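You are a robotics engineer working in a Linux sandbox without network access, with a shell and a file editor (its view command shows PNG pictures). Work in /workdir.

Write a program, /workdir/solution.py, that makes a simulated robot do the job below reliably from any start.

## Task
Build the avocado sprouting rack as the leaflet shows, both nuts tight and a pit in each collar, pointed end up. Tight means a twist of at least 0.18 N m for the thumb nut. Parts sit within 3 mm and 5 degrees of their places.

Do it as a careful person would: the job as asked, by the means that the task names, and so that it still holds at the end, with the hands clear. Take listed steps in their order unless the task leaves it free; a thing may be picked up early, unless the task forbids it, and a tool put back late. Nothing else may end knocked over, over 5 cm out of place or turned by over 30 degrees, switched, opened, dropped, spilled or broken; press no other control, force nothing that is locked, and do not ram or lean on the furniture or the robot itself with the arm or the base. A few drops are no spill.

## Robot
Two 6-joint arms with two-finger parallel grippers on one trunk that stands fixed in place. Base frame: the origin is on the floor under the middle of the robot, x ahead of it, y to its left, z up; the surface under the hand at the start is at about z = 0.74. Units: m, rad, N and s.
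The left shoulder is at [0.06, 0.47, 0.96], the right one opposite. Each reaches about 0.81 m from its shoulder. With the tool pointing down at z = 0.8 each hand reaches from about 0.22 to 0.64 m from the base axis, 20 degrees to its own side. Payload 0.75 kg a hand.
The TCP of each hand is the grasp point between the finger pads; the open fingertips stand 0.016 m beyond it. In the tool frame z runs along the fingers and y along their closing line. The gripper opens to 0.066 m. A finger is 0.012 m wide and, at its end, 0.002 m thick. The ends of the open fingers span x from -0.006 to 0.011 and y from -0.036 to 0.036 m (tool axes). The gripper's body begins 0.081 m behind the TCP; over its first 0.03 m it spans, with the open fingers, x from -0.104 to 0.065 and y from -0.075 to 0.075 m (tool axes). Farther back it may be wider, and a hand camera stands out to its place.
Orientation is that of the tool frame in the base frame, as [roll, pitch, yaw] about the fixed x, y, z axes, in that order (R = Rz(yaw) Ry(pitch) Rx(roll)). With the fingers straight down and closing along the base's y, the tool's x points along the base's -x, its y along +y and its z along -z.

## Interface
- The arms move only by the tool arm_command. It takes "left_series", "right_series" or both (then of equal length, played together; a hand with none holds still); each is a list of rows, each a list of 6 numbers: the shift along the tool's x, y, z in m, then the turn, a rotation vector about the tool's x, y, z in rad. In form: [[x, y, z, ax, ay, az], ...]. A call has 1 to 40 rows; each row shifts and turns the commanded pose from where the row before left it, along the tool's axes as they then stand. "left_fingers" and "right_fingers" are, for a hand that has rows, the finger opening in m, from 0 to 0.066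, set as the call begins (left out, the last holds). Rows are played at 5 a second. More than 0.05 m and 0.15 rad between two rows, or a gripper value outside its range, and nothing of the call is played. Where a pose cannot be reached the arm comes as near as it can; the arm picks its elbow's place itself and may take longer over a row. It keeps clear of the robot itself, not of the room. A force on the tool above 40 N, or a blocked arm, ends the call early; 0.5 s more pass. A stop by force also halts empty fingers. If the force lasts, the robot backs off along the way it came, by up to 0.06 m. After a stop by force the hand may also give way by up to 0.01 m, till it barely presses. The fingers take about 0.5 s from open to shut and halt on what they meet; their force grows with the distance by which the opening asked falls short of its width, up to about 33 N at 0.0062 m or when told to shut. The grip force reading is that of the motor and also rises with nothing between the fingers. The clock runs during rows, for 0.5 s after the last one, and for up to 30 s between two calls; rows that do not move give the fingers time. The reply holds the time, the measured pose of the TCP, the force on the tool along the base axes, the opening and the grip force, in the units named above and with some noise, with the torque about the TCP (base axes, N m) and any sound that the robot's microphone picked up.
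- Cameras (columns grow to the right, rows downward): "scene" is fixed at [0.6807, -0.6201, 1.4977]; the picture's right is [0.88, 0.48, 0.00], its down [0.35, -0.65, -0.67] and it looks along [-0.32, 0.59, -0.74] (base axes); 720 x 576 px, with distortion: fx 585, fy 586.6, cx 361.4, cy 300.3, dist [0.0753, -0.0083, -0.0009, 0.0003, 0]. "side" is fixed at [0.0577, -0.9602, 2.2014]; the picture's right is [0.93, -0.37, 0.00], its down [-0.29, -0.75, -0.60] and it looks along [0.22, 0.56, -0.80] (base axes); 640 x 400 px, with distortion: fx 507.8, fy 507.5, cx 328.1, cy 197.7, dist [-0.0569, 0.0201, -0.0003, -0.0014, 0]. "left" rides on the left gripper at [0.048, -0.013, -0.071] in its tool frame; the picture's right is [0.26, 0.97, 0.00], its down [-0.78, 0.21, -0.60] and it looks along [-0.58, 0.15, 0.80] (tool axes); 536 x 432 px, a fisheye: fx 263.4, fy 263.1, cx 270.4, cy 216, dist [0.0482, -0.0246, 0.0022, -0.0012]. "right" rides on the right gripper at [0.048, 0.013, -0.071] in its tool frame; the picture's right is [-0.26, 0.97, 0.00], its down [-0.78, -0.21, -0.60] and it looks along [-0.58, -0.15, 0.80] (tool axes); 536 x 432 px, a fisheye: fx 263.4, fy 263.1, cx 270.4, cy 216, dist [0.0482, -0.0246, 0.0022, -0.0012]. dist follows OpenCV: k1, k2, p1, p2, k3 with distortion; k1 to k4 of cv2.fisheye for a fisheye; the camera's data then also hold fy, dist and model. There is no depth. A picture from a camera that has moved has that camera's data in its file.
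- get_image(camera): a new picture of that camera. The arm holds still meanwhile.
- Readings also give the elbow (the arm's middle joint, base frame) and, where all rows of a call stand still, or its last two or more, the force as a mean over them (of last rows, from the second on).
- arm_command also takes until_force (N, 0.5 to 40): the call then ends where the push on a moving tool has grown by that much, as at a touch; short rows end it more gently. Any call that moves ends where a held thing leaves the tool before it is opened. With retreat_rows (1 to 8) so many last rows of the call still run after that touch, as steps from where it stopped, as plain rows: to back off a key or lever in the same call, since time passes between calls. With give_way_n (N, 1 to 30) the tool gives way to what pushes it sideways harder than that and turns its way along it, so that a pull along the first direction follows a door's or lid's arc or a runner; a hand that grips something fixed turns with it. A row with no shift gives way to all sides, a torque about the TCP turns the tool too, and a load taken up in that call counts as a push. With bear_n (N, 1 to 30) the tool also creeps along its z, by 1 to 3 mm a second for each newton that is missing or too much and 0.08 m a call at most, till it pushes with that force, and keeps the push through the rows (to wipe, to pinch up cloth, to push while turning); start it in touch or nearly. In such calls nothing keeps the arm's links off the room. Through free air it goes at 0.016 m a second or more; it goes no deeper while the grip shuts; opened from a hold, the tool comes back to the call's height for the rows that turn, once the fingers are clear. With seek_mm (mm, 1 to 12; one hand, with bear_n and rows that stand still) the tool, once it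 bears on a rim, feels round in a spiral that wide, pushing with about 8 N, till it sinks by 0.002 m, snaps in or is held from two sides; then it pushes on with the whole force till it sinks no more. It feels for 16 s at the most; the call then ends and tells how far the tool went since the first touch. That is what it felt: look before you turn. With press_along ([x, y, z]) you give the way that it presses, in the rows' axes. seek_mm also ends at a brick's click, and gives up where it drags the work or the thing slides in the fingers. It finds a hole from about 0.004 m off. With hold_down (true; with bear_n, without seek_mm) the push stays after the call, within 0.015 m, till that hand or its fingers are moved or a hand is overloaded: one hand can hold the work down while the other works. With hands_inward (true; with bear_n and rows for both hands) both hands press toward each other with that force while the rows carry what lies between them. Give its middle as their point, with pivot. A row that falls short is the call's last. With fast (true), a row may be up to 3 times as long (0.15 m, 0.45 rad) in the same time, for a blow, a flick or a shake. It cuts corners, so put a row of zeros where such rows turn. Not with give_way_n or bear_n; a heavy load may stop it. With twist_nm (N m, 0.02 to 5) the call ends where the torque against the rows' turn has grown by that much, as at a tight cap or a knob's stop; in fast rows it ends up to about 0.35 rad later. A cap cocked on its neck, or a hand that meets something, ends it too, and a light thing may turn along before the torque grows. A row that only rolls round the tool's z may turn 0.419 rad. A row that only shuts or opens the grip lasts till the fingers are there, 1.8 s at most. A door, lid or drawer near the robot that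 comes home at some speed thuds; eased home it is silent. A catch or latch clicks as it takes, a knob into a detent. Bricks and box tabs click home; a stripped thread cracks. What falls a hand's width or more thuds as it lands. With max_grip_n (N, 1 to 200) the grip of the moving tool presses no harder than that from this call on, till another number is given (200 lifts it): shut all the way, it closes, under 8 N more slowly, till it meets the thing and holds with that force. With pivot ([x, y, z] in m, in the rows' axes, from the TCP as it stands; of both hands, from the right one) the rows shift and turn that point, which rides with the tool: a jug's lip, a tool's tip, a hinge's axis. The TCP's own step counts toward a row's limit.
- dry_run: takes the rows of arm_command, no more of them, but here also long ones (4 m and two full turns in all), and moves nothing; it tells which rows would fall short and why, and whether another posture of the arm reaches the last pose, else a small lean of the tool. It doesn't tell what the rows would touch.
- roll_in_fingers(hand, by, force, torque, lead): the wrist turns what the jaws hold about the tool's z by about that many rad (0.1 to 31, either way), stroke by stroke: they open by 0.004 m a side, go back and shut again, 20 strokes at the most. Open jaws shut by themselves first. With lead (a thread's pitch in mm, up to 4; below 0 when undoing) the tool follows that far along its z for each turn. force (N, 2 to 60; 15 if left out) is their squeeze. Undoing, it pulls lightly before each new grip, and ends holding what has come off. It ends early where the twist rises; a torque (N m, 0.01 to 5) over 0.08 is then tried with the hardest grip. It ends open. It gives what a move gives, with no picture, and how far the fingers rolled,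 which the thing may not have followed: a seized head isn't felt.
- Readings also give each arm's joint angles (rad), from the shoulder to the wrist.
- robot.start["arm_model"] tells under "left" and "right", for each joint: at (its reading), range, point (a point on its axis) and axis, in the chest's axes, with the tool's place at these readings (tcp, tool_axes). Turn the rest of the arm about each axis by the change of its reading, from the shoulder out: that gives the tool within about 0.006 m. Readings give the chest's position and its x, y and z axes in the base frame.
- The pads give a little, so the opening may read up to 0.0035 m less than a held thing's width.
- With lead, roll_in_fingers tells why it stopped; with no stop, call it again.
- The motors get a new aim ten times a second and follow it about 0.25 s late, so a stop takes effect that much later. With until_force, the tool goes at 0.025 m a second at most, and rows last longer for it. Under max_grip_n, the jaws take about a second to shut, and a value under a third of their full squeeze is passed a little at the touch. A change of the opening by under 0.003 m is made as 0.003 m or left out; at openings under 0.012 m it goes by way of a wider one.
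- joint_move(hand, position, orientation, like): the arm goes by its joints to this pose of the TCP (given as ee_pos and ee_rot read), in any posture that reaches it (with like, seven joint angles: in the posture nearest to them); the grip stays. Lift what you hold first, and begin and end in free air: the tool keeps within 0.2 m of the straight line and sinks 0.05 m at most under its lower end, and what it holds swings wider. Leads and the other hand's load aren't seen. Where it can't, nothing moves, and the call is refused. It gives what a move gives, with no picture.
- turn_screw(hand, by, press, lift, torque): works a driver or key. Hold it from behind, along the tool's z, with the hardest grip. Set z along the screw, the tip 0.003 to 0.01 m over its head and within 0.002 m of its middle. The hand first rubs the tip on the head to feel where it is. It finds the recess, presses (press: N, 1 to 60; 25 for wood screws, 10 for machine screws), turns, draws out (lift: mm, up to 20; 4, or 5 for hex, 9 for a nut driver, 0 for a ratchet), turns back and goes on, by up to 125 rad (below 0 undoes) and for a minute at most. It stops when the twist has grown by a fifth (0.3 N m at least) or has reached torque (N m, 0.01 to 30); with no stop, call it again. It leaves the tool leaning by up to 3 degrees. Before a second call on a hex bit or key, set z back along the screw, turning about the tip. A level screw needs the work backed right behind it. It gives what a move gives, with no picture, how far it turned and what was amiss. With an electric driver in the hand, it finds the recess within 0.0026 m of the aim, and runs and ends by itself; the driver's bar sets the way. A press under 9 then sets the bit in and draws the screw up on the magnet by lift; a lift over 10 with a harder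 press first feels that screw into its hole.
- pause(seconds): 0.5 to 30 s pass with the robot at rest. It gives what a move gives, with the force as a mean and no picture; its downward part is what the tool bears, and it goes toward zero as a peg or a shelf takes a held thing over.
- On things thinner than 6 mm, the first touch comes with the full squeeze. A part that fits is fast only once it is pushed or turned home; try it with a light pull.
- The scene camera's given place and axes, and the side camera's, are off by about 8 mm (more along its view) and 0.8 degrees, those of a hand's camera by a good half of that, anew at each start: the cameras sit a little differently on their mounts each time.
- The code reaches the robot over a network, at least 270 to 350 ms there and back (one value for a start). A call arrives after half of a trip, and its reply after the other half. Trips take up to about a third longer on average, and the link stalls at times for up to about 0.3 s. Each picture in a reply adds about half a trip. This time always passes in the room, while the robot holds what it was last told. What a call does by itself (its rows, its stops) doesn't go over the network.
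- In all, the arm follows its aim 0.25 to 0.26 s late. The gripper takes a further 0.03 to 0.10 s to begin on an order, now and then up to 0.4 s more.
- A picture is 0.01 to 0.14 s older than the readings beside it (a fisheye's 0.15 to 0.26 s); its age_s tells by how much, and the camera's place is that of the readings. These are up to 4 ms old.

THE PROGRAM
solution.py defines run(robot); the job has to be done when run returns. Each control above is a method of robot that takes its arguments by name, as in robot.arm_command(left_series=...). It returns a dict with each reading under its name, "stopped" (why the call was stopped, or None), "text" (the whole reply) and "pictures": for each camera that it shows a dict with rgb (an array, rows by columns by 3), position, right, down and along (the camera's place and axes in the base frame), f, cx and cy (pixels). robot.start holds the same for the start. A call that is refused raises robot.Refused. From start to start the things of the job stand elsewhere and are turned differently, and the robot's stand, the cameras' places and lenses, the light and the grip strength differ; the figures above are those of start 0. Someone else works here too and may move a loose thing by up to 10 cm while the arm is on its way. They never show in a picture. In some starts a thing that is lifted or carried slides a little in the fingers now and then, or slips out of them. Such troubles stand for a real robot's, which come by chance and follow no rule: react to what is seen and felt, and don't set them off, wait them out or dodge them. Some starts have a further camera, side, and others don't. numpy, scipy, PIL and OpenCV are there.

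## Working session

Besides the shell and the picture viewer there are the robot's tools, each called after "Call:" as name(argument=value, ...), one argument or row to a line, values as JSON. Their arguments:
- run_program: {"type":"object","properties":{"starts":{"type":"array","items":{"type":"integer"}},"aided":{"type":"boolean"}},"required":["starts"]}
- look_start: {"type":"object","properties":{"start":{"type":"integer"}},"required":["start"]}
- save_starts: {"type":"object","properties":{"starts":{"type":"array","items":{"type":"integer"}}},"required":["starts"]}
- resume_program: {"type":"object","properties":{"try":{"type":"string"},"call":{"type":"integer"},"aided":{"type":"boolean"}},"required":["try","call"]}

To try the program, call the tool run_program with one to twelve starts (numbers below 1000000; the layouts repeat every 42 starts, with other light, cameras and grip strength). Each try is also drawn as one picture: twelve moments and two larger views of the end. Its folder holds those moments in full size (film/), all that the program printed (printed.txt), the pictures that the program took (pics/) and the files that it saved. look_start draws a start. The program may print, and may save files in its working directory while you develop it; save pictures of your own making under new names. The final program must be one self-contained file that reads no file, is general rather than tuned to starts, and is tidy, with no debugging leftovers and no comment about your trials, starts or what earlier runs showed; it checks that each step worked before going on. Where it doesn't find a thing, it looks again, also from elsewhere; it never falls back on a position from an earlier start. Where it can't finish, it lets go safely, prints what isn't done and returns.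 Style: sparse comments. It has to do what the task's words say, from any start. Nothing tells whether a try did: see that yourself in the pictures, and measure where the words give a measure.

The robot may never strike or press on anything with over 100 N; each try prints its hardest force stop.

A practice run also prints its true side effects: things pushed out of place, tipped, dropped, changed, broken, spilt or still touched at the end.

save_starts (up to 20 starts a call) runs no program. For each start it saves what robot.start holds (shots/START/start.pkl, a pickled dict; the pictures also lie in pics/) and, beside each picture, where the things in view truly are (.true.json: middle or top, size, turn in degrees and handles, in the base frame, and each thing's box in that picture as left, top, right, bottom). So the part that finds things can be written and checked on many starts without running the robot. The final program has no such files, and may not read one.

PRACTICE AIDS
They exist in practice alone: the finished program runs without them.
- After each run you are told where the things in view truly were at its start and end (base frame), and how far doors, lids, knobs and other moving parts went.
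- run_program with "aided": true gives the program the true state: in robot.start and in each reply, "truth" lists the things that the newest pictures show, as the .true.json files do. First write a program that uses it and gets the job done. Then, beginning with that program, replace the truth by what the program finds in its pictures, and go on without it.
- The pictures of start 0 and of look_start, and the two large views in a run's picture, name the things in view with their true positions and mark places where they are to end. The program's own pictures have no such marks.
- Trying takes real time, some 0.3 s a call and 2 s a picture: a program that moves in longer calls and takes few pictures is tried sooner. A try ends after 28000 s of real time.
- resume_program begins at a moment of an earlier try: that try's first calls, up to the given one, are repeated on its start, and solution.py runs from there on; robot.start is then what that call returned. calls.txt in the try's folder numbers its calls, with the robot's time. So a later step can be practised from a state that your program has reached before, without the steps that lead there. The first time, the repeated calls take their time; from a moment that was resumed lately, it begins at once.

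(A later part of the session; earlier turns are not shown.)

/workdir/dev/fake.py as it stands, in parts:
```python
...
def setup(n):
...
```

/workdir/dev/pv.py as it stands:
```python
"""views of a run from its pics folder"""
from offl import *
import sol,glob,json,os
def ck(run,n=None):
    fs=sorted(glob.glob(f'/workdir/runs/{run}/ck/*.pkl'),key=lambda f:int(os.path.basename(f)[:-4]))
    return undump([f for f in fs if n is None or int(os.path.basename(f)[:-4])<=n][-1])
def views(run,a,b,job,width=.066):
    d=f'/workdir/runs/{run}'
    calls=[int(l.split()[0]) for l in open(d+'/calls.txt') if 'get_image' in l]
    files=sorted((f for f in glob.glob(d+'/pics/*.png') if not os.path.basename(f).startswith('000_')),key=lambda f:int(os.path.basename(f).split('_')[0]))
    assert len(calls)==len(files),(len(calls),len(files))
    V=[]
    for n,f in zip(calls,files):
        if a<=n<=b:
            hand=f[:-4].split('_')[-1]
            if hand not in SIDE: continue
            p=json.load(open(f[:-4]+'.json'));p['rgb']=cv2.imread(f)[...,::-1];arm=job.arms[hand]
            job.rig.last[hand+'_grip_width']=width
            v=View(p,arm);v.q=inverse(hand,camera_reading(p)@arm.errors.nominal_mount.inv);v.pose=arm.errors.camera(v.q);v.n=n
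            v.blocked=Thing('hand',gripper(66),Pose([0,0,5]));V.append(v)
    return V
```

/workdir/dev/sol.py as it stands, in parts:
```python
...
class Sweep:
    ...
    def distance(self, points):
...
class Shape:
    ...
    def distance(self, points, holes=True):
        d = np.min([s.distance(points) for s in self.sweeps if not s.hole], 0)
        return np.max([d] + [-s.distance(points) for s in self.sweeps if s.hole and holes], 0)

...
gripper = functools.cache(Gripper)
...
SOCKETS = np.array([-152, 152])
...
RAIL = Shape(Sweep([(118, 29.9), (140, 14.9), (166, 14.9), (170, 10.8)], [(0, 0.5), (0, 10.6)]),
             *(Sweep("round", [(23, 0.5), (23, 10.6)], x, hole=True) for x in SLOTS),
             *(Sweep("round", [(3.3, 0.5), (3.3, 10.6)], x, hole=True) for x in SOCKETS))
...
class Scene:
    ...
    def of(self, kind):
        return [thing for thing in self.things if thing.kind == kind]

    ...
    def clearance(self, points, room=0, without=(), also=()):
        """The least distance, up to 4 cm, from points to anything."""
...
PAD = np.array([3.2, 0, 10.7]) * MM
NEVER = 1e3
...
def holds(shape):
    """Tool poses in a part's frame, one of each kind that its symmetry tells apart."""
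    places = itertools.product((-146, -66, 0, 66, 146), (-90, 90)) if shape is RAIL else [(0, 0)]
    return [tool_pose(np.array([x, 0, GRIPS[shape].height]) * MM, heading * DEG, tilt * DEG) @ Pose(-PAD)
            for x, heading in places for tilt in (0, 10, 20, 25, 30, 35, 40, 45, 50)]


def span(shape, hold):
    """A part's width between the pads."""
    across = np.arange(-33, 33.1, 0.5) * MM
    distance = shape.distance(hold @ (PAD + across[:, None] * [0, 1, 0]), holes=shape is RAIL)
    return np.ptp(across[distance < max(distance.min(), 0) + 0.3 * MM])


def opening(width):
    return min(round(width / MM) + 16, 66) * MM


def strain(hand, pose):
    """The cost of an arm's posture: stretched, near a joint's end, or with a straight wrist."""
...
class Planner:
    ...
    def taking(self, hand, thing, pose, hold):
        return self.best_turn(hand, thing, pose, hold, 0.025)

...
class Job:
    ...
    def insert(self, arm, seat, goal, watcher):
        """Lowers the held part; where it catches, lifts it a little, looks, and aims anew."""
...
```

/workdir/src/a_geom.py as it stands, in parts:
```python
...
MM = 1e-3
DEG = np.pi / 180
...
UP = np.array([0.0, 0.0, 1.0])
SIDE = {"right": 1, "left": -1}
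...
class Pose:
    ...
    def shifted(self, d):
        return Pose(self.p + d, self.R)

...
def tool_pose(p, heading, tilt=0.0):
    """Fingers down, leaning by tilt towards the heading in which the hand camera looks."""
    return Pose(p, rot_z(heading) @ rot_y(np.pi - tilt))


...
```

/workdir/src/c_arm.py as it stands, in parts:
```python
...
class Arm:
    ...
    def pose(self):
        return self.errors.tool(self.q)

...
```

```bash
cd /workdir && cat dev/fitstat.py; cd dev; python3 fitstat.py 029 | cut -c1-200; for s in 0 1 2 3 4 5 6 7 8 9 10 11; do echo "start $s: $(grep -A3 'stroke True False' ../runs/029_start$s/out.txt | grep height | tr -d '\n')"; done; for s in 0 1 2 3 4 5 6 7 8 9 10 11; do echo "start $s nut gaps: $(awk '/deliver/{k=$2} /gap/&&k=="nut"{printf "%s ", $0} /placed off/&&k=="nut"{printf "| "}' ../runs/029_start$s/out.txt | sed 's/ *gap//g' | cut -c1-420)"; done
```

```text
import sys,re,glob,numpy as np,collections
D=collections.defaultdict(list)
for f in glob.glob(f'/workdir/runs/{sys.argv[1]}_start*/out.txt'):
    ctx=''
    for l in open(f):
        if l.startswith('pick'): ctx='pick'
        if l.startswith('tighten'): ctx='tight'
        if 'deliver' in l: ctx='spot' if float(l.split()[-1])>4 and ' 7' in l.split('[')[1][-22:] and abs(float(l.split('[')[1].split()[0])-330)<50 else 'seat'
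        if 'TROUBLE' in l: break
        if 'fit#' in l:
            for k,s,n,t in re.findall(r'(\w+) ([\d.]+)/(\d+)/([\d.]+)',l): D[k,ctx].append((float(s),int(n),float(t)))
for k in sorted(D):
    a=np.array(D[k]);print(k,len(a),'support',np.percentile(a[:,0],[0,5,50]).round(2),'seen',np.percentile(a[:,1],[0,5,50]).round(),'tint',np.percentile(a[:,2],[0,5,50]).round(2))
('base', 'seat') 289 support [0.48 0.54 0.61] seen [126. 177. 298.] tint [0.16 0.47 0.7 ]
('blue', 'pick') 7 support [0.56 0.58 0.68] seen [207. 207. 213.] tint [0.53 0.63 0.89]
('blue', 'seat') 113 support [0.27 0.43 0.64] seen [207. 221. 255.] tint [0.37 0.4  0.72]
('nut', 'pick') 20 support [0.6  0.61 0.7 ] seen [94. 94. 96.] tint [0.1  0.14 0.74]
('nut', 'seat') 171 support [0.4  0.5  0.71] seen [ 73. 107. 132.] tint [0.3  0.38 0.63]
('nut', 'spot') 4 support [0.62 0.62 0.66] seen [76. 76. 86.] tint [0.19 0.24 0.68]
('nut', 'tight') 156 support [0.33 0.45 0.62] seen [ 93.  95. 106.] tint [0.35 0.46 0.74]
('pit', 'pick') 19 support [0.59 0.64 0.8 ] seen [75. 76. 83.] tint [0.71 0.77 0.89]
('pit', 'seat') 179 support [0.46 0.59 0.71] seen [ 85.  96. 116.] tint [0.44 0.49 0.67]
('pit', 'spot') 6 support [0.73 0.74 0.81] seen [74. 76. 88.] tint [0.48 0.54 0.78]
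('post', 'pick') 32 support [0.51 0.56 0.64] seen [ 98.  98. 121.] tint [0.26 0.34 0.86]
('post', 'seat') 382 support [0.45 0.56 0.7 ] seen [ 50.  71. 137.] tint [0.   0.22 0.59]
('post', 'spot') 24 support [0.5  0.52 0.56] seen [125. 127. 132.] tint [0.28 0.28 0.4 ]
('rail', 'pick') 11 support [0.06 0.42 0.83] seen [242. 242. 245.] tint [0.   0.32 0.8 ]
('rail', 'seat') 200 support [0.61 0.66 0.73] seen [205. 268. 354.] tint [0.3  0.54 0.75]
('red', 'pick') 9 support [0.62 0.62 0.65] seen [209. 213. 219.] tint [0.83 0.83 0.89]
('red', 'seat') 25 support [0.52 0.55 0.62] seen [217. 233. 328.] tint [0.48 0.52 0.65]
('red', 'spot') 6 support [0.62 0.62 0.66] seen [209. 210. 214.] tint [0.42 0.48 0.72]
('vase', 'pick') 25 support [0.54 0.58 0.65] seen [189. 192. 211.] tint [0.23 0.56 0.76]
('vase', 'seat') 293 support [0.   0.43 0.55] seen [  0.  26. 246.] tint [0.07 0.2  0.66]
('vase', 'spot') 2 support [0.62 0.62 0.66] seen [193. 194. 208.] tint [0.72 0.72 0.72]
('white', 'pick') 6 support [0.51 0.52 0.56] seen [198. 200. 208.] tint [0.67 0.73 0.94]
('white', 'seat') 111 support [0.53 0.56 0.65] seen [186. 204. 251.] tint [0.34 0.39 0.6 ]
('white', 'spot') 2 support [0.58 0.58 0.62] seen [178. 179. 192.] tint [0.94 0.94 0.95]
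('yellow', 'pick') 8 support [0.54 0.54 0.64] seen [210. 212. 218.] tint [0.7  0.76 0.9 ]
('yellow', 'seat') 65 support [0.47 0.54 0.61] seen [216. 221. 330.] tint [0.51 0.53 0.68]
start 0:     height [-0.6  0.5 87. ]    height [ 0.   1.2 87. ]
start 1:     height [-1. -1. 87.]    height [-0.3 -0.1 87. ]
start 2:     height [-0.3  0.2 87. ]    height [ 0.4 -0.9 87. ]
start 3:     height [-0.1 -0.1 87.1]    height [-0.1  1.4 87. ]    height [-0.1  1.3 87. ]
start 4: 
start 5:     height [ 0.5 -0.5 87. ]    height [ 1.  -0.4 87. ]
start 6:     height [-1.5  1.3 87. ]    height [-1.6  1.1 87. ]    height [-0.9 -0.4 87. ]
start 7:     height [ 0.5  0.6 87. ]    height [ 0.5  0.  87. ]
start 8: 
start 9: 
start 10: 
start 11:     height [-0.7 -0.4 87. ]    height [-0.3  0.2 87. ]
start 0 nut gaps:  [0.2 1.  0.6] | [-0.3 -0.3  2.1] [ 0.3 -0.1  1.7] [ 0.2 -0.3  1.5] [0.4 0.1 1.7] [ 0.2 -0.1  1.7] [0.5 0.  1.8] [ 0.1 -0.1  1.8] [-0.  -0.1  1.7] [ 0.2 -0.   1.7] [1.4 0.6 1.6] [0.8 0.6 1.7] [11.7  1.1 11.6] [0.8 0.9 1.5] [0.8 0.7 1.6] [0.7 1.  1.5] [0.7 0.7 1.4] | 
start 1 nut gaps:  [1.4 2.2 0.9] | [ 1.3 -0.3  1. ] | 
start 2 nut gaps: | [ 0.4 -0.3  1. ] | [ 0.1 -0.7  1.2] | 
start 3 nut gaps:  [-0.5 -0.   1.5] [-0.4  0.2  1.8] [0.4 0.9 3.2] [0.1 0.7 3.7] [0.5 0.8 3.9] [ 0.4  0.7 -0.5] | [0.5 0.2 1.2] | 
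start 4 nut gaps: 
start 5 nut gaps: | [-0.6  1.8  1.2] | [2.3 3.9 4.7] [0.9 1.2 0.9] | 
start 6 nut gaps: | [-0.  -0.3  1.8] [ 0.1 -0.7  2.1] [ 0.4 -0.5  2.2] [ 0.4 -0.8  2. ] [ 1.  -1.5  0.7] | [-0.2 -0.5  1.2] | 
start 7 nut gaps:  [0.1 0.5 0.7] | [-0.9 -0.1  1.6] [ 0.5 -1.1  5.6] [-0.2  0.1  1.2] | 
start 8 nut gaps:  [2.6 1.8 5.4] [0.2 0.3 1.7] [-0.7 -0.9  1.3] | [ 1.6  1.4 17. ] [ 0.6  0.6 14.8] [ 3.3  3.5 16.9] [ 4.1  5.9 16.5] [ 5.6  6.  17.5] [ 2.9  4.  16.8] [ 4.1  4.5 16.8] [ 0.1  1.8 15.9] [ 3.   3.4 15.8] [ 2.5  3.  15.9] [ 5.   4.6 16.3] [ 4.5  3.6 16.2] 
start 9 nut gaps:  [0.5 0.9 1.9] [0.3 0.1 1.6] [-0.1  0.6  2.6] [-2.2 -3.3  4.1] [-1.7 -2.2  3.6] [0.  0.7 3.1] [-0.2  0.2  3.2] [-0.2  0.4  3.1] [-0.   0.7  3.1] [-2.3 -2.7  3.8] [-0.8 -0.2  2.3] [-0.6  0.   2.6] 
start 10 nut gaps: | [-2.3  1.2  1.9] [-1.8  1.1  1.8] [-0.6  0.5  2. ] [-0.5  0.6  2.2] [-0.5  0.3  2.5] [-0.6  0.6  2.7] [-1.   0.8  2.9] [-0.3 -0.1  3.4] [-0.2 -0.   3.2] [-0.2  0.   3. ] [ 0.3 -0.7  2.9] [-0.3 -0.   2.9] 
start 11 nut gaps:  [-0.4  0.1  1.1] | [-0.6 -0.2  1.1] | 
```

```bash
cd /workdir && grep -h "found\|lost" runs/029_start{3,5,0,4}/out.txt | cut -c1-150 | head -20; cd dev; cat > /tmp/q.py <<'E'
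import sys;sys.path.insert(0,'/workdir/dev')
from fake import *
J,R=setup(15);S=J.scene;P=J.planner
base=S.of('base')[0];rail=S.of('rail')[0]
for posts in (0,1):
    if posts:
        for p,x in zip(S.of('post'),SOCKETS): p.pose=base.pose@Pose([x*MM,0,.0065])
    for hand in SIDE:
        for x in (-160,-153,-146,-140,-66,66,140,146,153,160):
            for h in (-90,90):
                for t in (0,10,20,30,40,45,50):
                    tool=rail.pose@tool_pose(np.array([x,0,9.5])*MM,h*DEG+90*DEG,t*DEG)@Pose(-PAD)
                    s=max(strain(hand,tool),strain(hand,tool.shifted(UP*.025)))
                    if s<NEVER:
                        b=gripper(46);pts=tool@b.points
                        g={f'{u.kind}':round(1e3*(u.distance(pts)-b.room).min(),1) for u in S.things if u is not rail and (u.distance(pts)-b.room).min()<.012}
                        print(posts,hand,x,h,t,round(s,1),round(1e3*S.clearance(pts,b.room,[rail]),1),g)
print([ (np.round(h@PAD/MM), np.round(h.R[:,1],1)) for h in holds(RAIL)[::9]])
E
OMP_NUM_THREADS=1 python3 /tmp/q.py
```

```text
   lost rail [525.  21. 738.] 0.058190068615877444 246 1.6376707805695874e-05
   found rail [606.  14. 737.] 0 0.8720400720358448 0.8425827846589771
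   lost blue [409.   3. 895.] 0.36407291623909777 220 0.06437590533744779
   found blue [340. 243. 746.] 0 0.7427026336536997 0.8870975324006148
   lost post [311.  -0. 805.] 0.6216804756607011 101 0.8936937351251882
   found post [ 602. -551.  750.] 90 0.42956181570925467 0.5860070025799118
   lost post [310.  -0. 737.] 0.1484370186756395 121 0.37930091730447485
   found post [325. -25. 750.] 89 0.7977339206188083 0.7187759412383771
[(array([-146.,    0.,   10.]), array([1., 0., 0.])), (array([-146.,    0.,   10.]), array([-1.,  0.,  0.])), (array([-66.,   0.,  10.]), array([1., 0., 0.])), (array([-66.,   0.,  10.]), array([-1.,  0.,  0.])), (array([ 0.,  0., 10.]), array([1., 0., 0.])), (array([ 0.,  0., 10.]), array([-1.,  0.,  0.])), (array([66.,  0., 10.]), array([1., 0., 0.])), (array([66.,  0., 10.]), array([-1.,  0.,  0.])), (array([146.,   0.,  10.]), array([1., 0., 0.])), (array([146.,   0.,  10.]), array([-1.,  0.,  0.]))]
```

```bash
cd /workdir/dev; cat > /tmp/q.py <<'E'
import sys;sys.path.insert(0,'/workdir/dev')
from fake import *
for n in (15,8,7,5):
  J,R=setup(n);S=J.scene;P=J.planner
  base=S.of('base')[0];rail=S.of('rail')[0];r0=rail.pose;P0=[p.pose for p in S.of('post')]
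  print('layout',n,base.pose.p,r0.p)
  for posts in (0,1):
    if posts:
        for p,x in zip(S.of('post'),SOCKETS): p.pose=base.pose@Pose([x*MM,0,.0065])
    for dy in (-.05,0,.05):
      row=[]
      for x in np.arange(.6,.73,.015):
        rail.pose=Pose([x,r0.p[1]+dy,r0.p[2]],r0.R)
        c=min((P.taking(hand,rail,rail.pose,h)[0],i) for hand in SIDE for i,h in enumerate(holds(RAIL)))
        row.append(f'{c[0]:5.1f}' if c[0]<NEVER else '  -  ')
      print(posts,dy,*row)
print(np.arange(.6,.73,.015))
E
OMP_NUM_THREADS=1 python3 /tmp/q.py; grep -h "^pick rail" ../runs/029*/out.txt; grep -n "TROUBLE\|rail" ../runs/029_start3/out.txt | head -20 | cut -c1-150
```

```text
layout 15 [ 0.55 -0.09  0.74] [ 0.65 -0.09  0.74]
0 -0.05   -     7.0   5.3   5.8   6.3   6.9   7.6   8.9   -  
0 0   -     7.0   6.3   6.2   5.8   6.3   6.9   7.6   8.4
0 0.05   7.8   7.3   5.6   6.1   6.7   7.4   8.4   -     -  
1 -0.05   -     7.0   6.7   7.4   8.4   -     -     -     -  
1 0   -     -     9.3   9.4   -     8.8   -     8.2   9.0
1 0.05   -     -     8.1   8.0   7.1   8.9   -     -     -  
layout 8 [ 0.5  -0.13  0.74] [ 0.66 -0.14  0.74]
0 -0.05   3.8   4.2   4.6   5.0   5.4   6.0   6.5   7.2   8.0
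0 0   3.5   3.8   4.1   4.5   4.9   5.4   5.9   6.4   7.1
0 0.05   3.9   4.4   4.7   5.1   5.6   6.1   6.7   7.4   8.2
1 -0.05   4.7   4.2   4.6   5.0   5.4   6.0   6.5   7.2   8.0
1 0   4.4   4.8   4.1   4.5   4.9   5.4   5.9   6.4   7.1
1 0.05   5.0   5.4   4.7   5.1   5.6   6.1   6.7   7.4   8.2
layout 7 [ 0.45 -0.04  0.74] [ 0.61 -0.03  0.74]
0 -0.05   5.8   6.5   5.6   8.6   -     -     -     -     -  
0 0   4.2   4.8   5.2   5.8   6.5   7.4   8.5   9.9   -  
0 0.05   5.6   6.4   7.2   8.3   9.6   -     -     -     -  
1 -0.05   5.8   6.5   7.4   8.6   -     -     -     -     -  
1 0   4.9   4.8   5.2   5.8   6.5   7.4   8.5   9.9   -  
1 0.05   6.6   6.4   7.2   8.3   9.6   -     -     -     -  
layout 5 [0.4  0.02 0.74] [0.52 0.02 0.74]
0 -0.05   6.5   7.1   7.7   8.6   9.6   -     -     -     -  
0 0   5.2   5.7   6.2   6.7   7.4   8.2   9.2   -     -  
0 0.05   4.5   4.8   5.2   5.7   6.2   6.8   7.5   8.3   9.3
1 -0.05   6.5   7.1   7.7   8.6   9.6   -     -     -     -  
1 0   5.2   5.7   6.2   6.7   7.4   8.2   9.2   -     -  
1 0.05   4.5   4.8   5.2   5.7   6.2   6.8   7.5   8.3   9.3
[0.6  0.61 0.63 0.65 0.66 0.68 0.69 0.71 0.72]
pick rail by right cost 5.9 tilt 25 heading 10
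pick rail by right cost 4.9 tilt 10 heading -1
pick rail by right cost 5.2 tilt 20 heading -4
pick rail by right cost 8.7 tilt 30 heading 10
pick rail by left cost 6.4 tilt 25 heading -1
pick rail by right cost 9.2 tilt 35 heading 10
pick rail by left cost 5.5 tilt 20 heading -1
pick rail by left cost 9.9 tilt 20 heading 1
pick rail by left cost 5.9 tilt 20 heading -5
pick rail by right cost 7.8 tilt 10 heading -18
pick rail by right cost 7.1 tilt 30 heading -3
pick rail by right cost 8.3 tilt 10 heading -0
115:pick rail by right cost 9.2 tilt 35 heading 10
118:      fit#150 rail 0.86/242/0.84 [-1.0 0.1 0.7] [-0.0 -0.1 0.1]
122:  deliver rail by right to [497. -80. 820.] cost 1.8
127:      fit#161 post 0.72/158/0.68 [0.8 -0.8 0.1] [0.3 0.4 -0.3] | post 0.74/153/0.53 [1.2 -1.4 0.1] [0.1 0.1 -0.3] | rail 0.71/471/0.85 [-0.2 0.1 0
131:      fit#164 post 0.73/149/0.65 [-0.0 -0.3 -0.0] [0.2 0.1 -0.4] | post 0.79/132/0.53 [0.2 -0.3 0.1] [0.4 0.4 0.3] | rail 0.74/476/0.88 [-0.0 -0.1
141:      fit#181 post 0.73/101/0.56 [-0.1 -0.1 0.0] [-0.1 0.1 0.2] | post 0.81/101/0.39 [0.2 0.2 -0.0] [-0.4 0.3 0.4] | rail 0.75/474/0.87 [0.3 0.0 -
145:      fit#186 post 0.72/103/0.53 [1.1 -0.4 0.0] [0.1 -0.1 -0.3] | post 0.73/81/0.27 [-0.3 -0.1 -0.0] [0.1 -0.4 -0.5] | rail 0.83/477/0.91 [-1.2 0.
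458:      fit#538 base 0.60/195/0.65 [0.5 -0.9 -0.0] [-0.0 -0.0 -0.8] | rail 0.77/328/0.78 [-0.1 -0.0 0.0] [-0.0 0.0 -0.0] | vase 0.64/313/0.82 [-0.0 
462:      fit#541 base 0.60/205/0.67 [-0.3 0.0 0.0] [-0.0 0.0 -0.1] | rail 0.76/329/0.77 [-0.0 -0.0 0.0] [-0.0 0.0 0.0] | vase 0.64/311/0.81 [0.1 0.0 
471:      fit#551 base 0.62/222/0.61 [0.1 0.9 -0.0] [-0.0 -0.0 0.5] | rail 0.69/277/0.54 [0.0 0.0 -0.0] [0.0 0.0 0.0] | vase 0.59/240/0.74 [0.0 -0.2 0
475:      fit#556 base 0.61/233/0.66 [0.3 -0.5 0.1] [-0.0 0.0 0.0] | rail 0.75/310/0.76 [0.0 0.0 -0.0] [-0.0 0.0 0.0] | vase 0.55/270/0.72 [-0.2 -0.4 
493:      fit#572 base 0.63/305/0.77 [0.1 -0.0 0.0] [0.0 -0.0 0.0] | rail 0.76/359/0.82 [-0.0 -0.0 -0.1] [0.0 -0.0 0.0] | vase 0.63/310/0.78 [0.3 0.0 
497:      fit#575 base 0.64/303/0.76 [-0.1 -0.1 0.0] [0.0 -0.0 0.1] | rail 0.77/353/0.82 [-0.0 -0.0 0.0] [-0.0 0.0 -0.0] | vase 0.66/313/0.77 [-0.0 0.
507:      fit#586 base 0.63/301/0.77 [-1.0 0.3 -0.0] [-0.0 -0.0 -0.0] | rail 0.72/381/0.81 [0.0 -0.0 -0.0] [0.0 0.0 0.0] | vase 0.64/248/0.76 [-1.0 -0
511:      fit#591 base 0.62/285/0.77 [0.5 -0.4 -0.0] [-0.0 -0.0 0.0] | rail 0.74/372/0.84 [0.0 -0.0 -0.1] [-0.0 -0.0 0.0] | vase 0.61/325/0.74 [-0.5 -
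526:      fit#605 base 0.60/275/0.74 [0.5 -0.9 0.0] [0.0 -0.0 -0.1] | rail 0.73/337/0.84 [-0.1 -0.1 0.0] [-0.0 0.0 0.0] | vase 0.64/326/0.73 [0.9 0.8 
530:      fit#608 base 0.61/271/0.73 [-0.0 -0.2 0.0] [0.0 -0.0 -0.0] | rail 0.70/340/0.85 [-0.0 0.1 -0.0] [-0.0 0.0 0.0] | vase 0.65/328/0.70 [-0.0 -0
540:      fit#625 base 0.53/281/0.75 [0.2 0.0 0.0] [0.0 -0.0 0.1] | rail 0.78/366/0.84 [-0.0 -0.0 0.0] [-0.0 -0.0 0.0] | vase 0.62/262/0.76 [-0.6 -0.5
544:      fit#630 base 0.59/261/0.74 [0.1 0.0 0.0] [0.0 -0.0 0.0] | rail 0.72/364/0.86 [-0.1 0.0 0.0] [-0.0 0.0 0.0] | vase 0.60/336/0.70 [0.5 0.5 1.0
559:      fit#647 base 0.55/273/0.62 [0.5 0.4 0.0] [-0.0 -0.0 -0.1] | rail 0.70/320/0.75 [0.0 -0.1 -0.0] [0.0 0.0 -0.0] | vase 0.64/319/0.79 [0.1 0.2 
```

```bash
cd /workdir/dev; cat > /tmp/q.py <<'E'
import sys;sys.path.insert(0,'/workdir/dev')
from fake import *
H=[tool_pose(np.array([x,0,z])*MM,h*DEG,t*DEG)@Pose(-PAD) for x in (-146,-66,0,66,146) for h in (-90,90) for z in (9.5,) for t in np.arange(0,56,2.5)]
for n in (15,14):
  J,R=setup(n);S=J.scene;P=J.planner
  base=S.of('base')[0];rail=S.of('rail')[0];r0=rail.pose;P0=[p.pose for p in S.of('post')]
  print('layout',n,base.pose.p,r0.p)
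  for posts in (1,):
    if posts:
        for p,x in zip(S.of('post'),SOCKETS): p.pose=base.pose@Pose([x*MM,0,.0065])
    for dy in (-.05,-.02,0,.02,.05):
      row=[]
      for x in np.arange(-.01,.05,.005):
        rail.pose=r0.shifted([x,dy,0])
        c=min((P.taking(hand,rail,rail.pose,h)[0],i) for hand in SIDE for i,h in enumerate(H))
        row.append(f'{c[0]:5.1f}' if c[0]<NEVER else '  -  ')
      print(posts,dy,*row)
  rail.pose=r0
  if n==15:
   for hand in SIDE:
    for h in H:
        tool=rail.pose@h;s=max(strain(hand,tool),strain(hand,tool.shifted(UP*.025)))
        if s<NEVER:
            b=gripper(round(opening(span(RAIL,h))/MM));pts=tool@b.points
            g={f'{u.kind}':(round(1e3*(u.distance(pts)-b.room).min(),1),(b.points[(u.distance(pts)-b.room).argmin()]/MM).round()) for u in S.things if u is not rail and (u.distance(pts)-b.room).min()<.012}
            print(hand,(h@PAD/MM).round(),round(180-h.lean/DEG,1),round(s,1),round(1e3*S.clearance(pts,b.room,[rail]),1),g)
E
OMP_NUM_THREADS=1 python3 /tmp/q.py
```

```text
layout 15 [ 0.55 -0.09  0.74] [ 0.65 -0.09  0.74]
1 -0.05   7.1   7.4   7.6   7.9   8.3   8.8   9.3   -     -     -     -     -  
1 -0.02   8.1   7.9   7.7   7.1   7.5   7.6   7.7   7.7   8.0   8.4   9.0   -  
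1 0   -    10.1   9.1   8.4   9.2   9.1   8.5   8.7   9.3   -     9.1   8.0
1 0.02   7.3   7.5   7.8   8.1   8.6   9.1   -     -     -     -     -     9.5
1 0.05   7.3   7.1   7.0   6.8   7.0   7.1   7.2   8.7   9.4   -     9.4   9.9
right [66.  0. 10.] 27.5 3.9 2.1 {'post': (np.float64(2.1), array([ 30., -77., -85.]))}
right [66.  0. 10.] 30.0 2.9 -1.0 {'post': (np.float64(-1.0), array([ 30., -77., -85.]))}
right [66.  0. 10.] 32.5 2.3 -4.0 {'post': (np.float64(-4.0), array([ 30., -77., -85.]))}
right [66.  0. 10.] 35.0 1.8 -6.8 {'base': (np.float64(11.2), array([ 66., -32., -69.])), 'post': (np.float64(-6.8), array([ 30., -77., -85.]))}
right [66.  0.  9.] 37.5 1.6 -9.5 {'base': (np.float64(6.9), array([ 66., -32., -69.])), 'post': (np.float64(-9.5), array([ 30., -77., -85.]))}
right [66.  0. 10.] 40.0 1.5 -10.5 {'base': (np.float64(2.6), array([ 66., -32., -69.])), 'post': (np.float64(-10.5), array([ 30., -77., -85.]))}
right [66.  0. 10.] 42.5 1.4 -10.3 {'base': (np.float64(-1.8), array([ 66., -32., -69.])), 'post': (np.float64(-10.3), array([ 30., -77., -85.]))}
right [66.  0. 10.] 45.0 1.3 -10.2 {'base': (np.float64(-6.1), array([ 66., -32., -69.])), 'post': (np.float64(-10.2), array([ 17., -77., -97.]))}
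right [66.  0. 10.] 47.5 1.3 -10.5 {'base': (np.float64(-10.5), array([ 66.,   6., -69.])), 'post': (np.float64(-10.0), array([ 30., -77., -85.]))}
right [66.  0. 10.] 50.0 1.3 -12.8 {'base': (np.float64(-12.8), array([ 66.,   6., -69.])), 'post': (np.float64(-10.5), array([ 30., -77., -73.]))}
right [66.  0. 10.] 52.5 1.4 -13.7 {'base': (np.float64(-13.7), array([ 66., -32., -69.])), 'post': (np.float64(-10.4), array([ 30., -77., -73.]))}
right [66.  0.  9.] 55.0 1.4 -15.0 {'base': (np.float64(-15.0), array([ 66.,  -6., -84.])), 'post': (np.float64(-10.4), array([ 30., -77., -73.]))}
right [146.   0.  10.] 15.0 3.5 -11.8 {'post': (np.float64(-11.8), array([ 66.,  -6., -69.])), 'vase': (np.float64(4.2), array([-22., -77., -73.]))}
right [146.   0.  10.] 17.5 2.3 -13.7 {'post': (np.float64(-13.7), array([ 66.,  -6., -69.])), 'vase': (np.float64(5.3), array([-22., -77., -73.]))}
right [146.   0.  10.] 20.0 1.6 -13.9 {'post': (np.float64(-13.9), array([ 66.,  -6., -69.])), 'vase': (np.float64(6.9), array([-22., -77., -73.]))}
right [146.   0.  10.] 22.5 1.1 -14.1 {'post': (np.float64(-14.1), array([ 66.,  -6., -69.])), 'vase': (np.float64(8.7), array([-22., -77., -73.]))}
right [146.   0.  10.] 25.0 0.9 -12.3 {'post': (np.float64(-12.3), array([ 66.,  -6., -69.])), 'vase': (np.float64(10.8), array([-22., -77., -73.]))}
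right [146.   0.  10.] 27.5 0.7 -12.4 {'post': (np.float64(-12.4), array([ 54.,  -6., -69.])), 'vase': (np.float64(1.1), array([ 30., -77., -97.]))}
right [146.   0.  10.] 30.0 0.6 -13.7 {'post': (np.float64(-13.7), array([ 54.,  -6., -69.])), 'vase': (np.float64(1.2), array([ 30., -77., -85.]))}
right [146.   0.  10.] 32.5 0.5 -13.9 {'post': (np.float64(-13.9), array([ 54.,  -6., -69.])), 'vase': (np.float64(1.1), array([ 30., -77., -85.]))}
right [146.   0.  10.] 35.0 0.5 -14.0 {'base': (np.float64(11.2), array([ 66., -19., -69.])), 'post': (np.float64(-14.0), array([ 54.,  -6., -69.])), 'vase': (np.float64(1.1), array([ 17., -77., -97.]))}
right [146.   0.   9.] 37.5 0.4 -14.1 {'base': (np.float64(6.9), array([ 66., -19., -69.])), 'post': (np.float64(-14.1), array([ 54.,  -6., -69.])), 'vase': (np.float64(1.2), array([ 30., -77., -73.]))}
right [146.   0.  10.] 40.0 0.5 -12.9 {'base': (np.float64(2.6), array([ 66., -19., -69.])), 'post': (np.float64(-12.9), array([ 30.,   0., -97.])), 'vase': (np.float64(1.1), array([ 30., -77., -73.]))}
right [146.   0.  10.] 42.5 0.7 -13.9 {'base': (np.float64(-1.8), array([ 66., -19., -69.])), 'post': (np.float64(-13.9), array([ 30.,  -6., -84.])), 'vase': (np.float64(1.1), array([  4., -77., -97.]))}
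right [146.   0.  10.] 45.0 0.8 -14.0 {'base': (np.float64(-6.1), array([ 66., -19., -69.])), 'post': (np.float64(-14.0), array([ 30.,  -6., -84.])), 'vase': (np.float64(1.2), array([  4., -77., -97.]))}
right [146.   0.  10.] 47.5 0.9 -14.2 {'base': (np.float64(-10.5), array([ 66., -19., -69.])), 'post': (np.float64(-14.2), array([ 30.,  -6., -84.])), 'vase': (np.float64(1.2), array([ -9., -77., -97.]))}
right [146.   0.  10.] 50.0 0.8 -15.0 {'base': (np.float64(-15.0), array([ 66.,  19., -69.])), 'post': (np.float64(-13.9), array([ 42.,  -6., -69.])), 'vase': (np.float64(1.1), array([  4., -77., -85.]))}
right [146.   0.  10.] 52.5 1.4 -15.1 {'base': (np.float64(-15.1), array([ 66.,  19., -69.])), 'post': (np.float64(-14.0), array([ 42.,  -6., -69.])), 'vase': (np.float64(1.1), array([ 17., -77., -73.]))}
right [146.   0.   9.] 55.0 3.2 -15.0 {'base': (np.float64(-15.0), array([ 66.,  -6., -84.])), 'post': (np.float64(-14.0), array([ 42.,  -6., -69.])), 'vase': (np.float64(1.1), array([-22., -77., -97.]))}
layout 14 [ 0.5  -0.03  0.74] [ 0.6  -0.05  0.74]
1 -0.05   6.9   6.9   7.0   7.2   6.9   6.7   6.6   6.5   6.3   6.5   6.7   6.9
1 -0.02   7.7   8.0   8.4   8.8   9.3   9.0   9.6   8.0   7.8   7.5   7.7   7.9
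1 0   6.2   6.4   6.5   6.7   6.9   7.1   7.4   7.6   7.9   8.2   8.7   9.2
1 0.02   7.1   6.9   7.1   6.2   6.0   6.0   6.0   6.1   6.2   6.4   6.6   6.8
1 0.05   8.2   8.6   9.0   8.9   8.4   8.1   7.8   7.2   7.0   7.2   7.4   7.7
```

```bash
cd /workdir && grep -n -B12 -A3 "lost blue" runs/029_start0/out.txt | cut -c1-220; n=$(grep -B14 "lost blue" runs/029_start0/out.txt | grep -o "fit#[0-9]*" | head -1 | cut -c5-); awk -v n=$n '$1>=n && $1<=n+14' runs/029_start0/calls.log | sed 's/left_joint[^]]*]//; s/right_.*//' | cut -c1-330; grep -n -B8 -A3 "lost post" runs/029_start4/out.txt | head -24 | cut -c1-260; awk '$1>=75 && $1<=84' runs/029_start4/calls.log | sed 's/left_.*right_ee_pos/right_ee_pos/; s/right_joint.*//' | cut -c1-330
```

```text
764---- checkpoint 822 t=1599.5 real=1821
765-  deliver blue by left to [409.   4. 859.] cost 0.2
766-    route right level 0.135 slack 19 rows 30 ways (0, 0)
767-    route left level 0.135 slack 9 rows 25 ways (0, 0)
768-    route right level 0.135 slack 6 rows 28 ways (0, 0)
769-    route right level 0.135 slack 19 rows 27 ways (0, 0)
770-      align 0.59/122 [-1.1 -0.6 -0.1]
771-      align 0.72/90 [1.3 0.2 0.3]
772-      fit#827 vase 0.54/245/0.78 [-0.2 -0.1 0.0] [-0.1 0.3 -0.1] | blue 0.23/283/0.07 [1.1 -0.2 6.8] [-0.6 1.2 0.2]
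773-      fit#827 vase 0.55/249/0.78 [-0.0 -0.0 -0.0] [-0.0 0.0 -0.0] | blue 0.31/258/0.06 [4.0 -6.1 5.8] [-3.8 0.1 -0.8]
774-      fit#827 vase 0.56/271/0.78 [-0.0 0.0 -0.0] [-0.0 0.0 0.3] | blue 0.36/220/0.06 [8.3 -10.5 5.9] [-3.8 0.3 -0.8]
775-TROUBLE the blue is not where it should be
776:   lost blue [409.   3. 895.] 0.36407291623909777 220 0.06437590533744779
777-    route left level 0.135 slack 19 rows 27 ways (0, 0)
778-    route right level 0.135 slack 19 rows 16 ways (0, 0)
779-    route right level 0.135 slack 19 rows 18 ways (0, 0)
823 arm_command {'
824 arm_command {'left_series': 26} | t: 1615.9 left_ee_pos: [0.4157, 0.0077, 0.9242] left_ee_rot: [3.11, 0.173, 2.253] left_contact_force: [-3.2, 3.9, -1.2] left_torque: [-0.01, -0.08, -0.01] left_grip_width: 0.0 left_grip_force: 25.9  
825 arm_command {'
828 arm_command {'
829 arm_command {'
830 arm_command {'left_series': 3, 'left_fingers': 0.0} | t: 1629.6 left_ee_pos: [0.4157, 0.0067, 0.9242] left_ee_rot: [3.112, 0.175, 2.253] left_contact_force: [-2.0, 1.8, 0.6] left_mean force: [-1.9, 2.48, -0.41] left_torque: [0.01, -0.02, -0.01] left_grip_width: 0.0 left_grip_force: 25.7  
831 arm_command {'left_series': 3} | t: 1631.1 left_ee_pos: [0.4158, 0.0069, 0.9378] left_ee_rot: [3.11, 0.169, 2.255] left_contact_force: [-1.5, 0.6, -1.4] left_torque: [-0.02, 0.01, 0.0] left_grip_width: 0.0 left_grip_force: 25.8  
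832 arm_command {'left_series': 28, 'left_fingers': 0.066} | t: 1637.6 left_ee_pos: [0.2984, 0.3844, 1.0162] left_ee_rot: [3.133, 0.007, 3.117] left_contact_force: [1.3, -1.4, 0.6] left_torque: [-0.02, 0.01, -0.07] left_grip_width: 0.0659 left_grip_force: 0.1  
833 arm_command {'
835 arm_command {'
39-      fit#71 post 0.62/101/0.89 [-0.8 0.3 0.5] [-0.3 -0.0 -0.2]
40-      settled 2 [-1.1 -1.4 -1.3]
41-      settled 3 [-0.7  0.5 -0.3]
42-    shut 0.0189 33.1
43-  deliver post by right to [310.  -0. 737.] cost 4.3
44-    route right level 0.135 slack 2 rows 36 ways (0, 0)
45-   [#82 arm_command] stopped in row 33 (right hand): the held thing left the tool; the commanded pose is now the measured one ['heard: thud', 'stopped in row 33 (right hand): the held thing left the tool; the commanded pose is now the measured one']
46-TROUBLE the right arm stopped in row 33 (right hand): the held thing left the tool; the commanded pose is now the measured one
47:   lost post [311.  -0. 805.] 0.6216804756607011 101 0.8936937351251882
48-    route right level 0.135 slack 19 rows 11 ways (0, 0)
49-    route right level 0.135 slack 19 rows 18 ways (0, 0)
50-    route right level 0.135 slack 19 rows 25 ways (0, 0)
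--
126-    route right level 0.135 slack 2 rows 39 ways (0, 0)
127-      fit#172 post 0.33/128/0.20 [-0.2 -0.5 1.0] [5.3 -0.6 0.6]
128-      fit#172 post 0.41/127/0.19 [-0.2 -0.8 -1.6] [6.9 -0.7 0.3]
129-      fit#172 post 0.42/122/0.18 [-0.0 -1.5 -0.7] [7.4 -0.5 0.0]
130-      settled 2 [-1.6 -1.  -0.1]
131-    sunk to -2: [-2.6 -0.8 -1.1] 3.9 [-2.0, -3.8, 3.6]
132-      fit#180 post 0.15/121/0.38 [1.9 1.4 1.2] [1.5 -0.3 -2.1]
133-TROUBLE the post is not where it should be
134:   lost post [310.  -0. 737.] 0.1484370186756395 121 0.37930091730447485
135-    route right level 0.135 slack 19 rows 15 ways (0, 0)
136-    route right level 0.135 slack 19 rows 19 ways (0, 0)
75 arm_command {'right_series': 2} | t: 188.9 right_ee_pos: [0.4201, -0.2949, 0.8666] right_ee_rot: [3.091, -0.033, 3.056] right_contact_force: [-0.4, 0.2, -1.4] right_torque: [0.02, -0.05, -0.02] right_grip_width: 0.0359 right_grip_force: 0.0 
76 arm_command {'right_series': 9} | t: 191.7 right_ee_pos: [0.4195, -0.2961, 0.8013] right_ee_rot: [3.098, -0.03, 3.042] right_contact_force: [-0.3, 0.2, 1.4] right_torque: [0.01, 0.02, 0.01] right_grip_width: 0.0359 right_grip_force: 0.1 
77 arm_command {'right_series': 2} | t: 193.0 right_ee_pos: [0.419, -0.2961, 0.8006] right_ee_rot: [3.098, -0.031, 3.042] right_contact_force: [-0.6, 0.4, 1.1] right_torque: [-0.05, 0.02, 0.0] right_grip_width: 0.0359 right_grip_force: 0.1 
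78 arm_command {'right_series': 2} | t: 194.2 right_ee_pos: [0.4211, -0.2952, 0.8025] right_ee_rot: [3.098, -0.031, 3.042] right_contact_force: [-2.4, -0.4, 0.8] right_torque: [0.02, -0.05, -0.02] right_grip_width: 0.0359 right_grip_force: 0.2 
79 arm_command {'right_series': 2} | t: 195.5 right_ee_pos: [0.4218, -0.2943, 0.8027] right_ee_rot: [3.093, -0.028, 3.044] right_contact_force: [-0.7, -0.1, -0.5] right_torque: [-0.02, 0.05, -0.01] right_grip_width: 0.0359 right_grip_force: 0.0 
80 arm_command {'right_series': 6, 'max_grip_n': 200, 'right_fingers': 0.0} | t: 197.8 right_ee_pos: [0.4233, -0.2941, 0.8031] right_ee_rot: [3.091, -0.022, 3.044] right_contact_force: [-0.3, -0.5, -0.1] right_mean force: [-0.3, 0.31, 0.04] right_torque: [0.01, -0.01, -0.02] right_grip_width: 0.0189 right_grip_force: 33.1 
81 arm_command {'right_series': 7} | t: 200.0 right_ee_pos: [0.4194, -0.2959, 0.8236] right_ee_rot: [3.096, -0.033, 3.049] right_contact_force: [-1.0, -1.1, -2.1] right_torque: [0.04, -0.04, 0.01] right_grip_width: 0.0189 right_grip_force: 33.2 
82 arm_command {'right_series': 37} | t: 207.7 right_ee_pos: [0.3117, 0.0053, 0.8636] right_ee_rot: [3.065, 0.04, -1.658] right_contact_force: [-0.5, 0.6, 0.7] right_torque: [-0.04, 0.02, 0.02] right_grip_width: 0.0 right_grip_force: 26.1 
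83 arm_command {'right_series': 3, 'right_fingers': 0.0} | t: 209.1 right_ee_pos: [0.3115, 0.0048, 0.8635] right_ee_rot: [3.063, 0.039, -1.658] right_contact_force: [-1.1, -2.2, 0.5] right_mean force: [-1.48, -2.4, -0.3] right_torque: [0.03, -0.01, 0.02] right_grip_width: 0.0 right_grip_force: 25.9 
84 arm_command {'right_series': 9} | t: 211.8 right_ee_pos: [0.3101, 0.003, 0.9373] right_ee_rot: [3.058, 0.029, -1.648] right_contact_force: [-0.3, 0.3, -1.3] right_torque: [0.04, -0.05, 0.03] right_grip_width: 0.0 right_grip_force: 25.6 
```

```bash
cd /workdir/dev && cat > /tmp/q.py <<'E'
import sys;sys.path.insert(0,'/workdir/dev')
from pv import *
for s in range(12):
    J=ck(f'029_start{s}',70)
    print(s,' '.join(f'{t.kind[:2]}{t.support:.2f}/{t.tint:.2f}' for t in J.scene.things if t.kind!='holder').replace('0.','.'))
E
OMP_NUM_THREADS=1 python3 /tmp/q.py; ls ../cache; cat z4.py
```

```text
0 ba.74/.95 ra.89/.88 ye.74/.86 bl.76/.91 wh.75/.94 re.75/.94 pi.94/.92 pi.92/.90 pi.93/.90 pi.90/.90 va.64/.85 va.66/.89 va.65/.83 va.65/.84 po.54/.92 po.59/.76 nu.70/.79 nu.70/.88
1 ba.71/.93 ra.90/.87 ye.74/.83 bl.79/.85 wh.61/.84 re.76/.90 pi.88/.88 pi.87/.84 pi.88/.88 pi.86/.79 va.67/.86 va.70/.83 va.71/.82 va.67/.83 po.67/.87 po.62/.87 nu.76/.73 nu.73/.81
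2 ba.71/.95 ra.91/.88 ye.74/.92 bl.76/.91 wh.76/.94 re.73/.95 pi.89/.92 pi.91/.89 pi.94/.90 pi.92/.89 va.66/.82 va.64/.85 va.73/.81 va.73/.83 po.65/.90 po.64/.87 nu.72/.84 nu.75/.77
3 ba.71/.96 ra.92/.87 ye.75/.90 bl.75/.90 wh.78/.95 re.75/.92 pi.91/.90 pi.88/.92 pi.91/.86 pi.91/.77 va.68/.85 va.66/.84 va.69/.79 va.74/.83 po.63/.93 po.63/.81 nu.73/.76 nu.72/.73
4 ba.71/.95 ra.91/.86 ye.75/.90 bl.75/.89 wh.74/.94 re.74/.91 pi.86/.90 pi.88/.88 pi.87/.90 pi.88/.90 va.68/.83 va.68/.82 va.73/.83 va.72/.80 po.64/.90 po.66/.77 nu.79/.77 nu.75/.60
5 ba.70/.94 ra.87/.90 ye.75/.82 bl.78/.87 wh.78/.96 re.77/.92 pi.90/.92 pi.92/.91 pi.91/.93 pi.92/.91 va.61/.85 va.63/.83 va.67/.82 va.66/.84 po.57/.87 po.62/.74 nu.73/.78 nu.70/.74
6 ba.70/.94 ra.87/.91 ye.76/.86 bl.76/.85 wh.77/.96 re.75/.90 pi.86/.91 pi.87/.86 pi.82/.85 pi.87/.91 va.65/.79 va.65/.79 va.71/.79 va.68/.80 po.65/.78 po.64/.75 nu.70/.77 nu.74/.77
7 ba.72/.96 ra.90/.88 ye.73/.91 bl.74/.89 wh.75/.95 re.74/.94 pi.90/.90 pi.90/.91 pi.87/.92 pi.87/.92 va.70/.84 va.71/.84 va.65/.83 va.72/.81 po.66/.88 po.63/.82 nu.74/.74 nu.77/.63
8 ba.71/.95 ra.91/.88 ye.71/.93 bl.74/.89 wh.73/.91 re.72/.95 pi.89/.89 pi.92/.90 pi.88/.87 pi.89/.89 va.66/.83 va.68/.82 va.76/.82 va.71/.78 po.67/.95 po.68/.69 nu.73/.87 nu.73/.76
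9 ba.71/.95 ra.89/.87 ye.67/.83 bl.71/.85 wh.67/.95 re.72/.92 pi.87/.91 pi.86/.90 pi.86/.89 pi.82/.87 va.68/.83 va.70/.82 va.70/.82 va.70/.82 po.62/.90 po.67/.73 nu.75/.74 nu.77/.80
10 ba.73/.96 ra.88/.86 ye.72/.85 bl.79/.88 wh.70/.96 re.77/.93 pi.88/.90 pi.93/.87 pi.94/.89 pi.95/.87 va.62/.88 va.66/.89 va.63/.87 va.67/.86 po.57/.88 po.60/.75 nu.71/.89 nu.70/.84
11 ba.72/.95 ra.90/.86 ye.72/.87 bl.77/.88 wh.75/.93 re.75/.94 pi.91/.90 pi.91/.91 pi.93/.92 pi.91/.92 va.64/.87 va.64/.82 va.66/.84 va.71/.84 po.60/.91 po.62/.88 nu.68/.73 nu.72/.69
0.pkl
1.pkl
12.pkl
13.pkl
15.pkl
17.pkl
19.pkl
2.pkl
5.pkl
8.pkl
labels.pkl
scene0.pkl
scene1.pkl
scene12.pkl
scene13.pkl
scene15.pkl
scene17.pkl
scene19.pkl
scene2.pkl
scene5.pkl
scene8.pkl
tones.pkl
from fake import *
n=int(sys.argv[1]);sol.FRICTION[:]=1e-6
J,R=setup(n);sol.DEV.out=open('/dev/null','w')
for k in ('base','rail'): t=J.scene.of(k)[0];print(k,t.pose.p,t.pose.yaw/DEG)
try: J.build()
except SystemError: pass
name,seat=[x for x in itertools.islice(J.seats(),3)][-1];rail=J.scene.of('rail')[0];P=J.planner
for hand in SIDE:
    for h in holds(RAIL):
        a=P.taking(hand,rail,rail.pose,h)[0];b=P.setting(hand,rail,seat,h)[0]
        tool=rail.pose@h;bulk=gripper(round(opening(span(RAIL,h))/MM))
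        s1,s2=strain(hand,tool),strain(hand,tool.shifted(UP*.025))
        if max(s1,s2)<NEVER: print(hand,((h@PAD)/MM).round(),round(h.yaw/DEG),round(180-h.lean/DEG),f'{a:.1f} {b:.1f} strain {s1:.1f} {s2:.1f} gap {J.scene.clearance(tool@bulk.points,bulk.room,[rail])/MM:.1f}',span(RAIL,h))
```

```bash
cd /workdir && cp -r src /tmp/src_029 && cp dev/sol.py dev/sol029.py && python3 - <<'E'
import re,glob,numpy as np,collections
D=collections.defaultdict(list);P=collections.defaultdict(list);A=[]
for f in glob.glob('runs/029_start*/out.txt'):
    for l in open(f):
        if 'deliver' in l: k=l.split()[1];k='collar' if k in('red','blue','white','yellow') else k;g=[]
        if 'gap [' in l: g.append(np.array(l.split('[')[1].split(']')[0].split(),float))
        if 'placed off' in l and g:
            D[k]+= [g[-1][2]];P[k].append(np.array(l.replace('[',' ').replace(']',' ').split()[2:],float))
for k in D:
    p=np.array(P[k]);print(k,len(p),'last gap',np.percentile(D[k],[5,50,95]).round(1),'| released z',np.percentile(p[:,2],[5,50,95]).round(1),'xy',np.percentile(np.hypot(p[:,0],p[:,1]),[50,95]).round(1),'lean',np.percentile(np.hypot(p[:,3],p[:,4]),[50,95]).round(1))
print(np.array(P['pit']).round(1))
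E
```

```text
post 22 last gap [1.  1.8 2.2] | released z [0.3 0.9 1.9] xy [0.4 0.8] lean [0.5 1. ]
rail 11 last gap [-0.6  0.5  1.6] | released z [-0.2  0.2  0.6] xy [1.2 1.8] lean [0.5 1.1]
nut 17 last gap [0.4 1.1 1.3] | released z [0.4 0.7 1.7] xy [0.7 1.2] lean [1.8 2.8]
vase 32 last gap [0.5 1.2 2.1] | released z [0.2 0.7 1.2] xy [0.8 1.8] lean [0.5 0.9]
collar 34 last gap [0.7 1.3 2.1] | released z [0.4 0.9 2.6] xy [0.9 2.6] lean [0.3 1.4]
pit 26 last gap [0.5 1.3 1.4] | released z [-0.2  1.4  2.5] xy [0.9 2.5] lean [2.7 7.6]
[[ 1.6 -1.3 -0.3 -6.  -5.6  4.3]
 [ 0.9  0.5  1.3  0.  -5.  -0.1]
 [ 0.   0.   1.7  1.2 -1.9  0.6]
 [-1.3  0.3  1.5  0.3  2.5 -0.2]
 [-0.9  0.3  1.7 -0.1  1.9  1.5]
 [ 0.8 -1.1  2.2 -2.4 -2.   1.4]
 [ 0.5 -4.6 -1.2  2.7 -1.9  1. ]
 [-0.4 -0.2  1.6  0.4 -0.5  0.9]
 [ 0.5  0.9  0.3  1.9 -1.4 -0.9]
 [-0.   0.2  1.5 -1.7 -2.1  0.4]
 [ 0.7  0.1  1.3 -0.5 -5.1  0.6]
 [-0.1  1.9  0.9  5.5 -1.1  2.5]
 [-1.1  1.3  1.2  3.4  2.7 -1.3]
 [ 0.3  2.6  0.7  7.9 -4.1  1.3]
 [ 0.2 -0.   1.1 -0.1 -2.   0.5]
 [-0.4 -0.1  2.  -0.7 -2.1 -1.9]
 [ 0.3 -0.1  1.3 -0.1 -2.6 -3. ]
 [-0.2  0.2  2.  -0.7 -1.1 -0.7]
 [-0.9  0.2  2.4 -2.1  0.9  0.3]
 [ 0.7  0.1  1.7 -1.3 -2.3  2.4]
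 [-0.3  0.1  1.4 -1.  -0.2 -1. ]
 [ 0.2  0.3  1.8  0.2 -3.6  1.1]
 [ 0.7 -0.5  1.3 -1.  -2.5 -1.6]
 [-1.9 -0.8  1.1 -0.3  2.9  0.5]
 [ 1.9 -1.1  2.5 -2.9 -5.  -0.4]
 [-1.1 -0.5  2.7  0.4  1.5 -0.1]]
```

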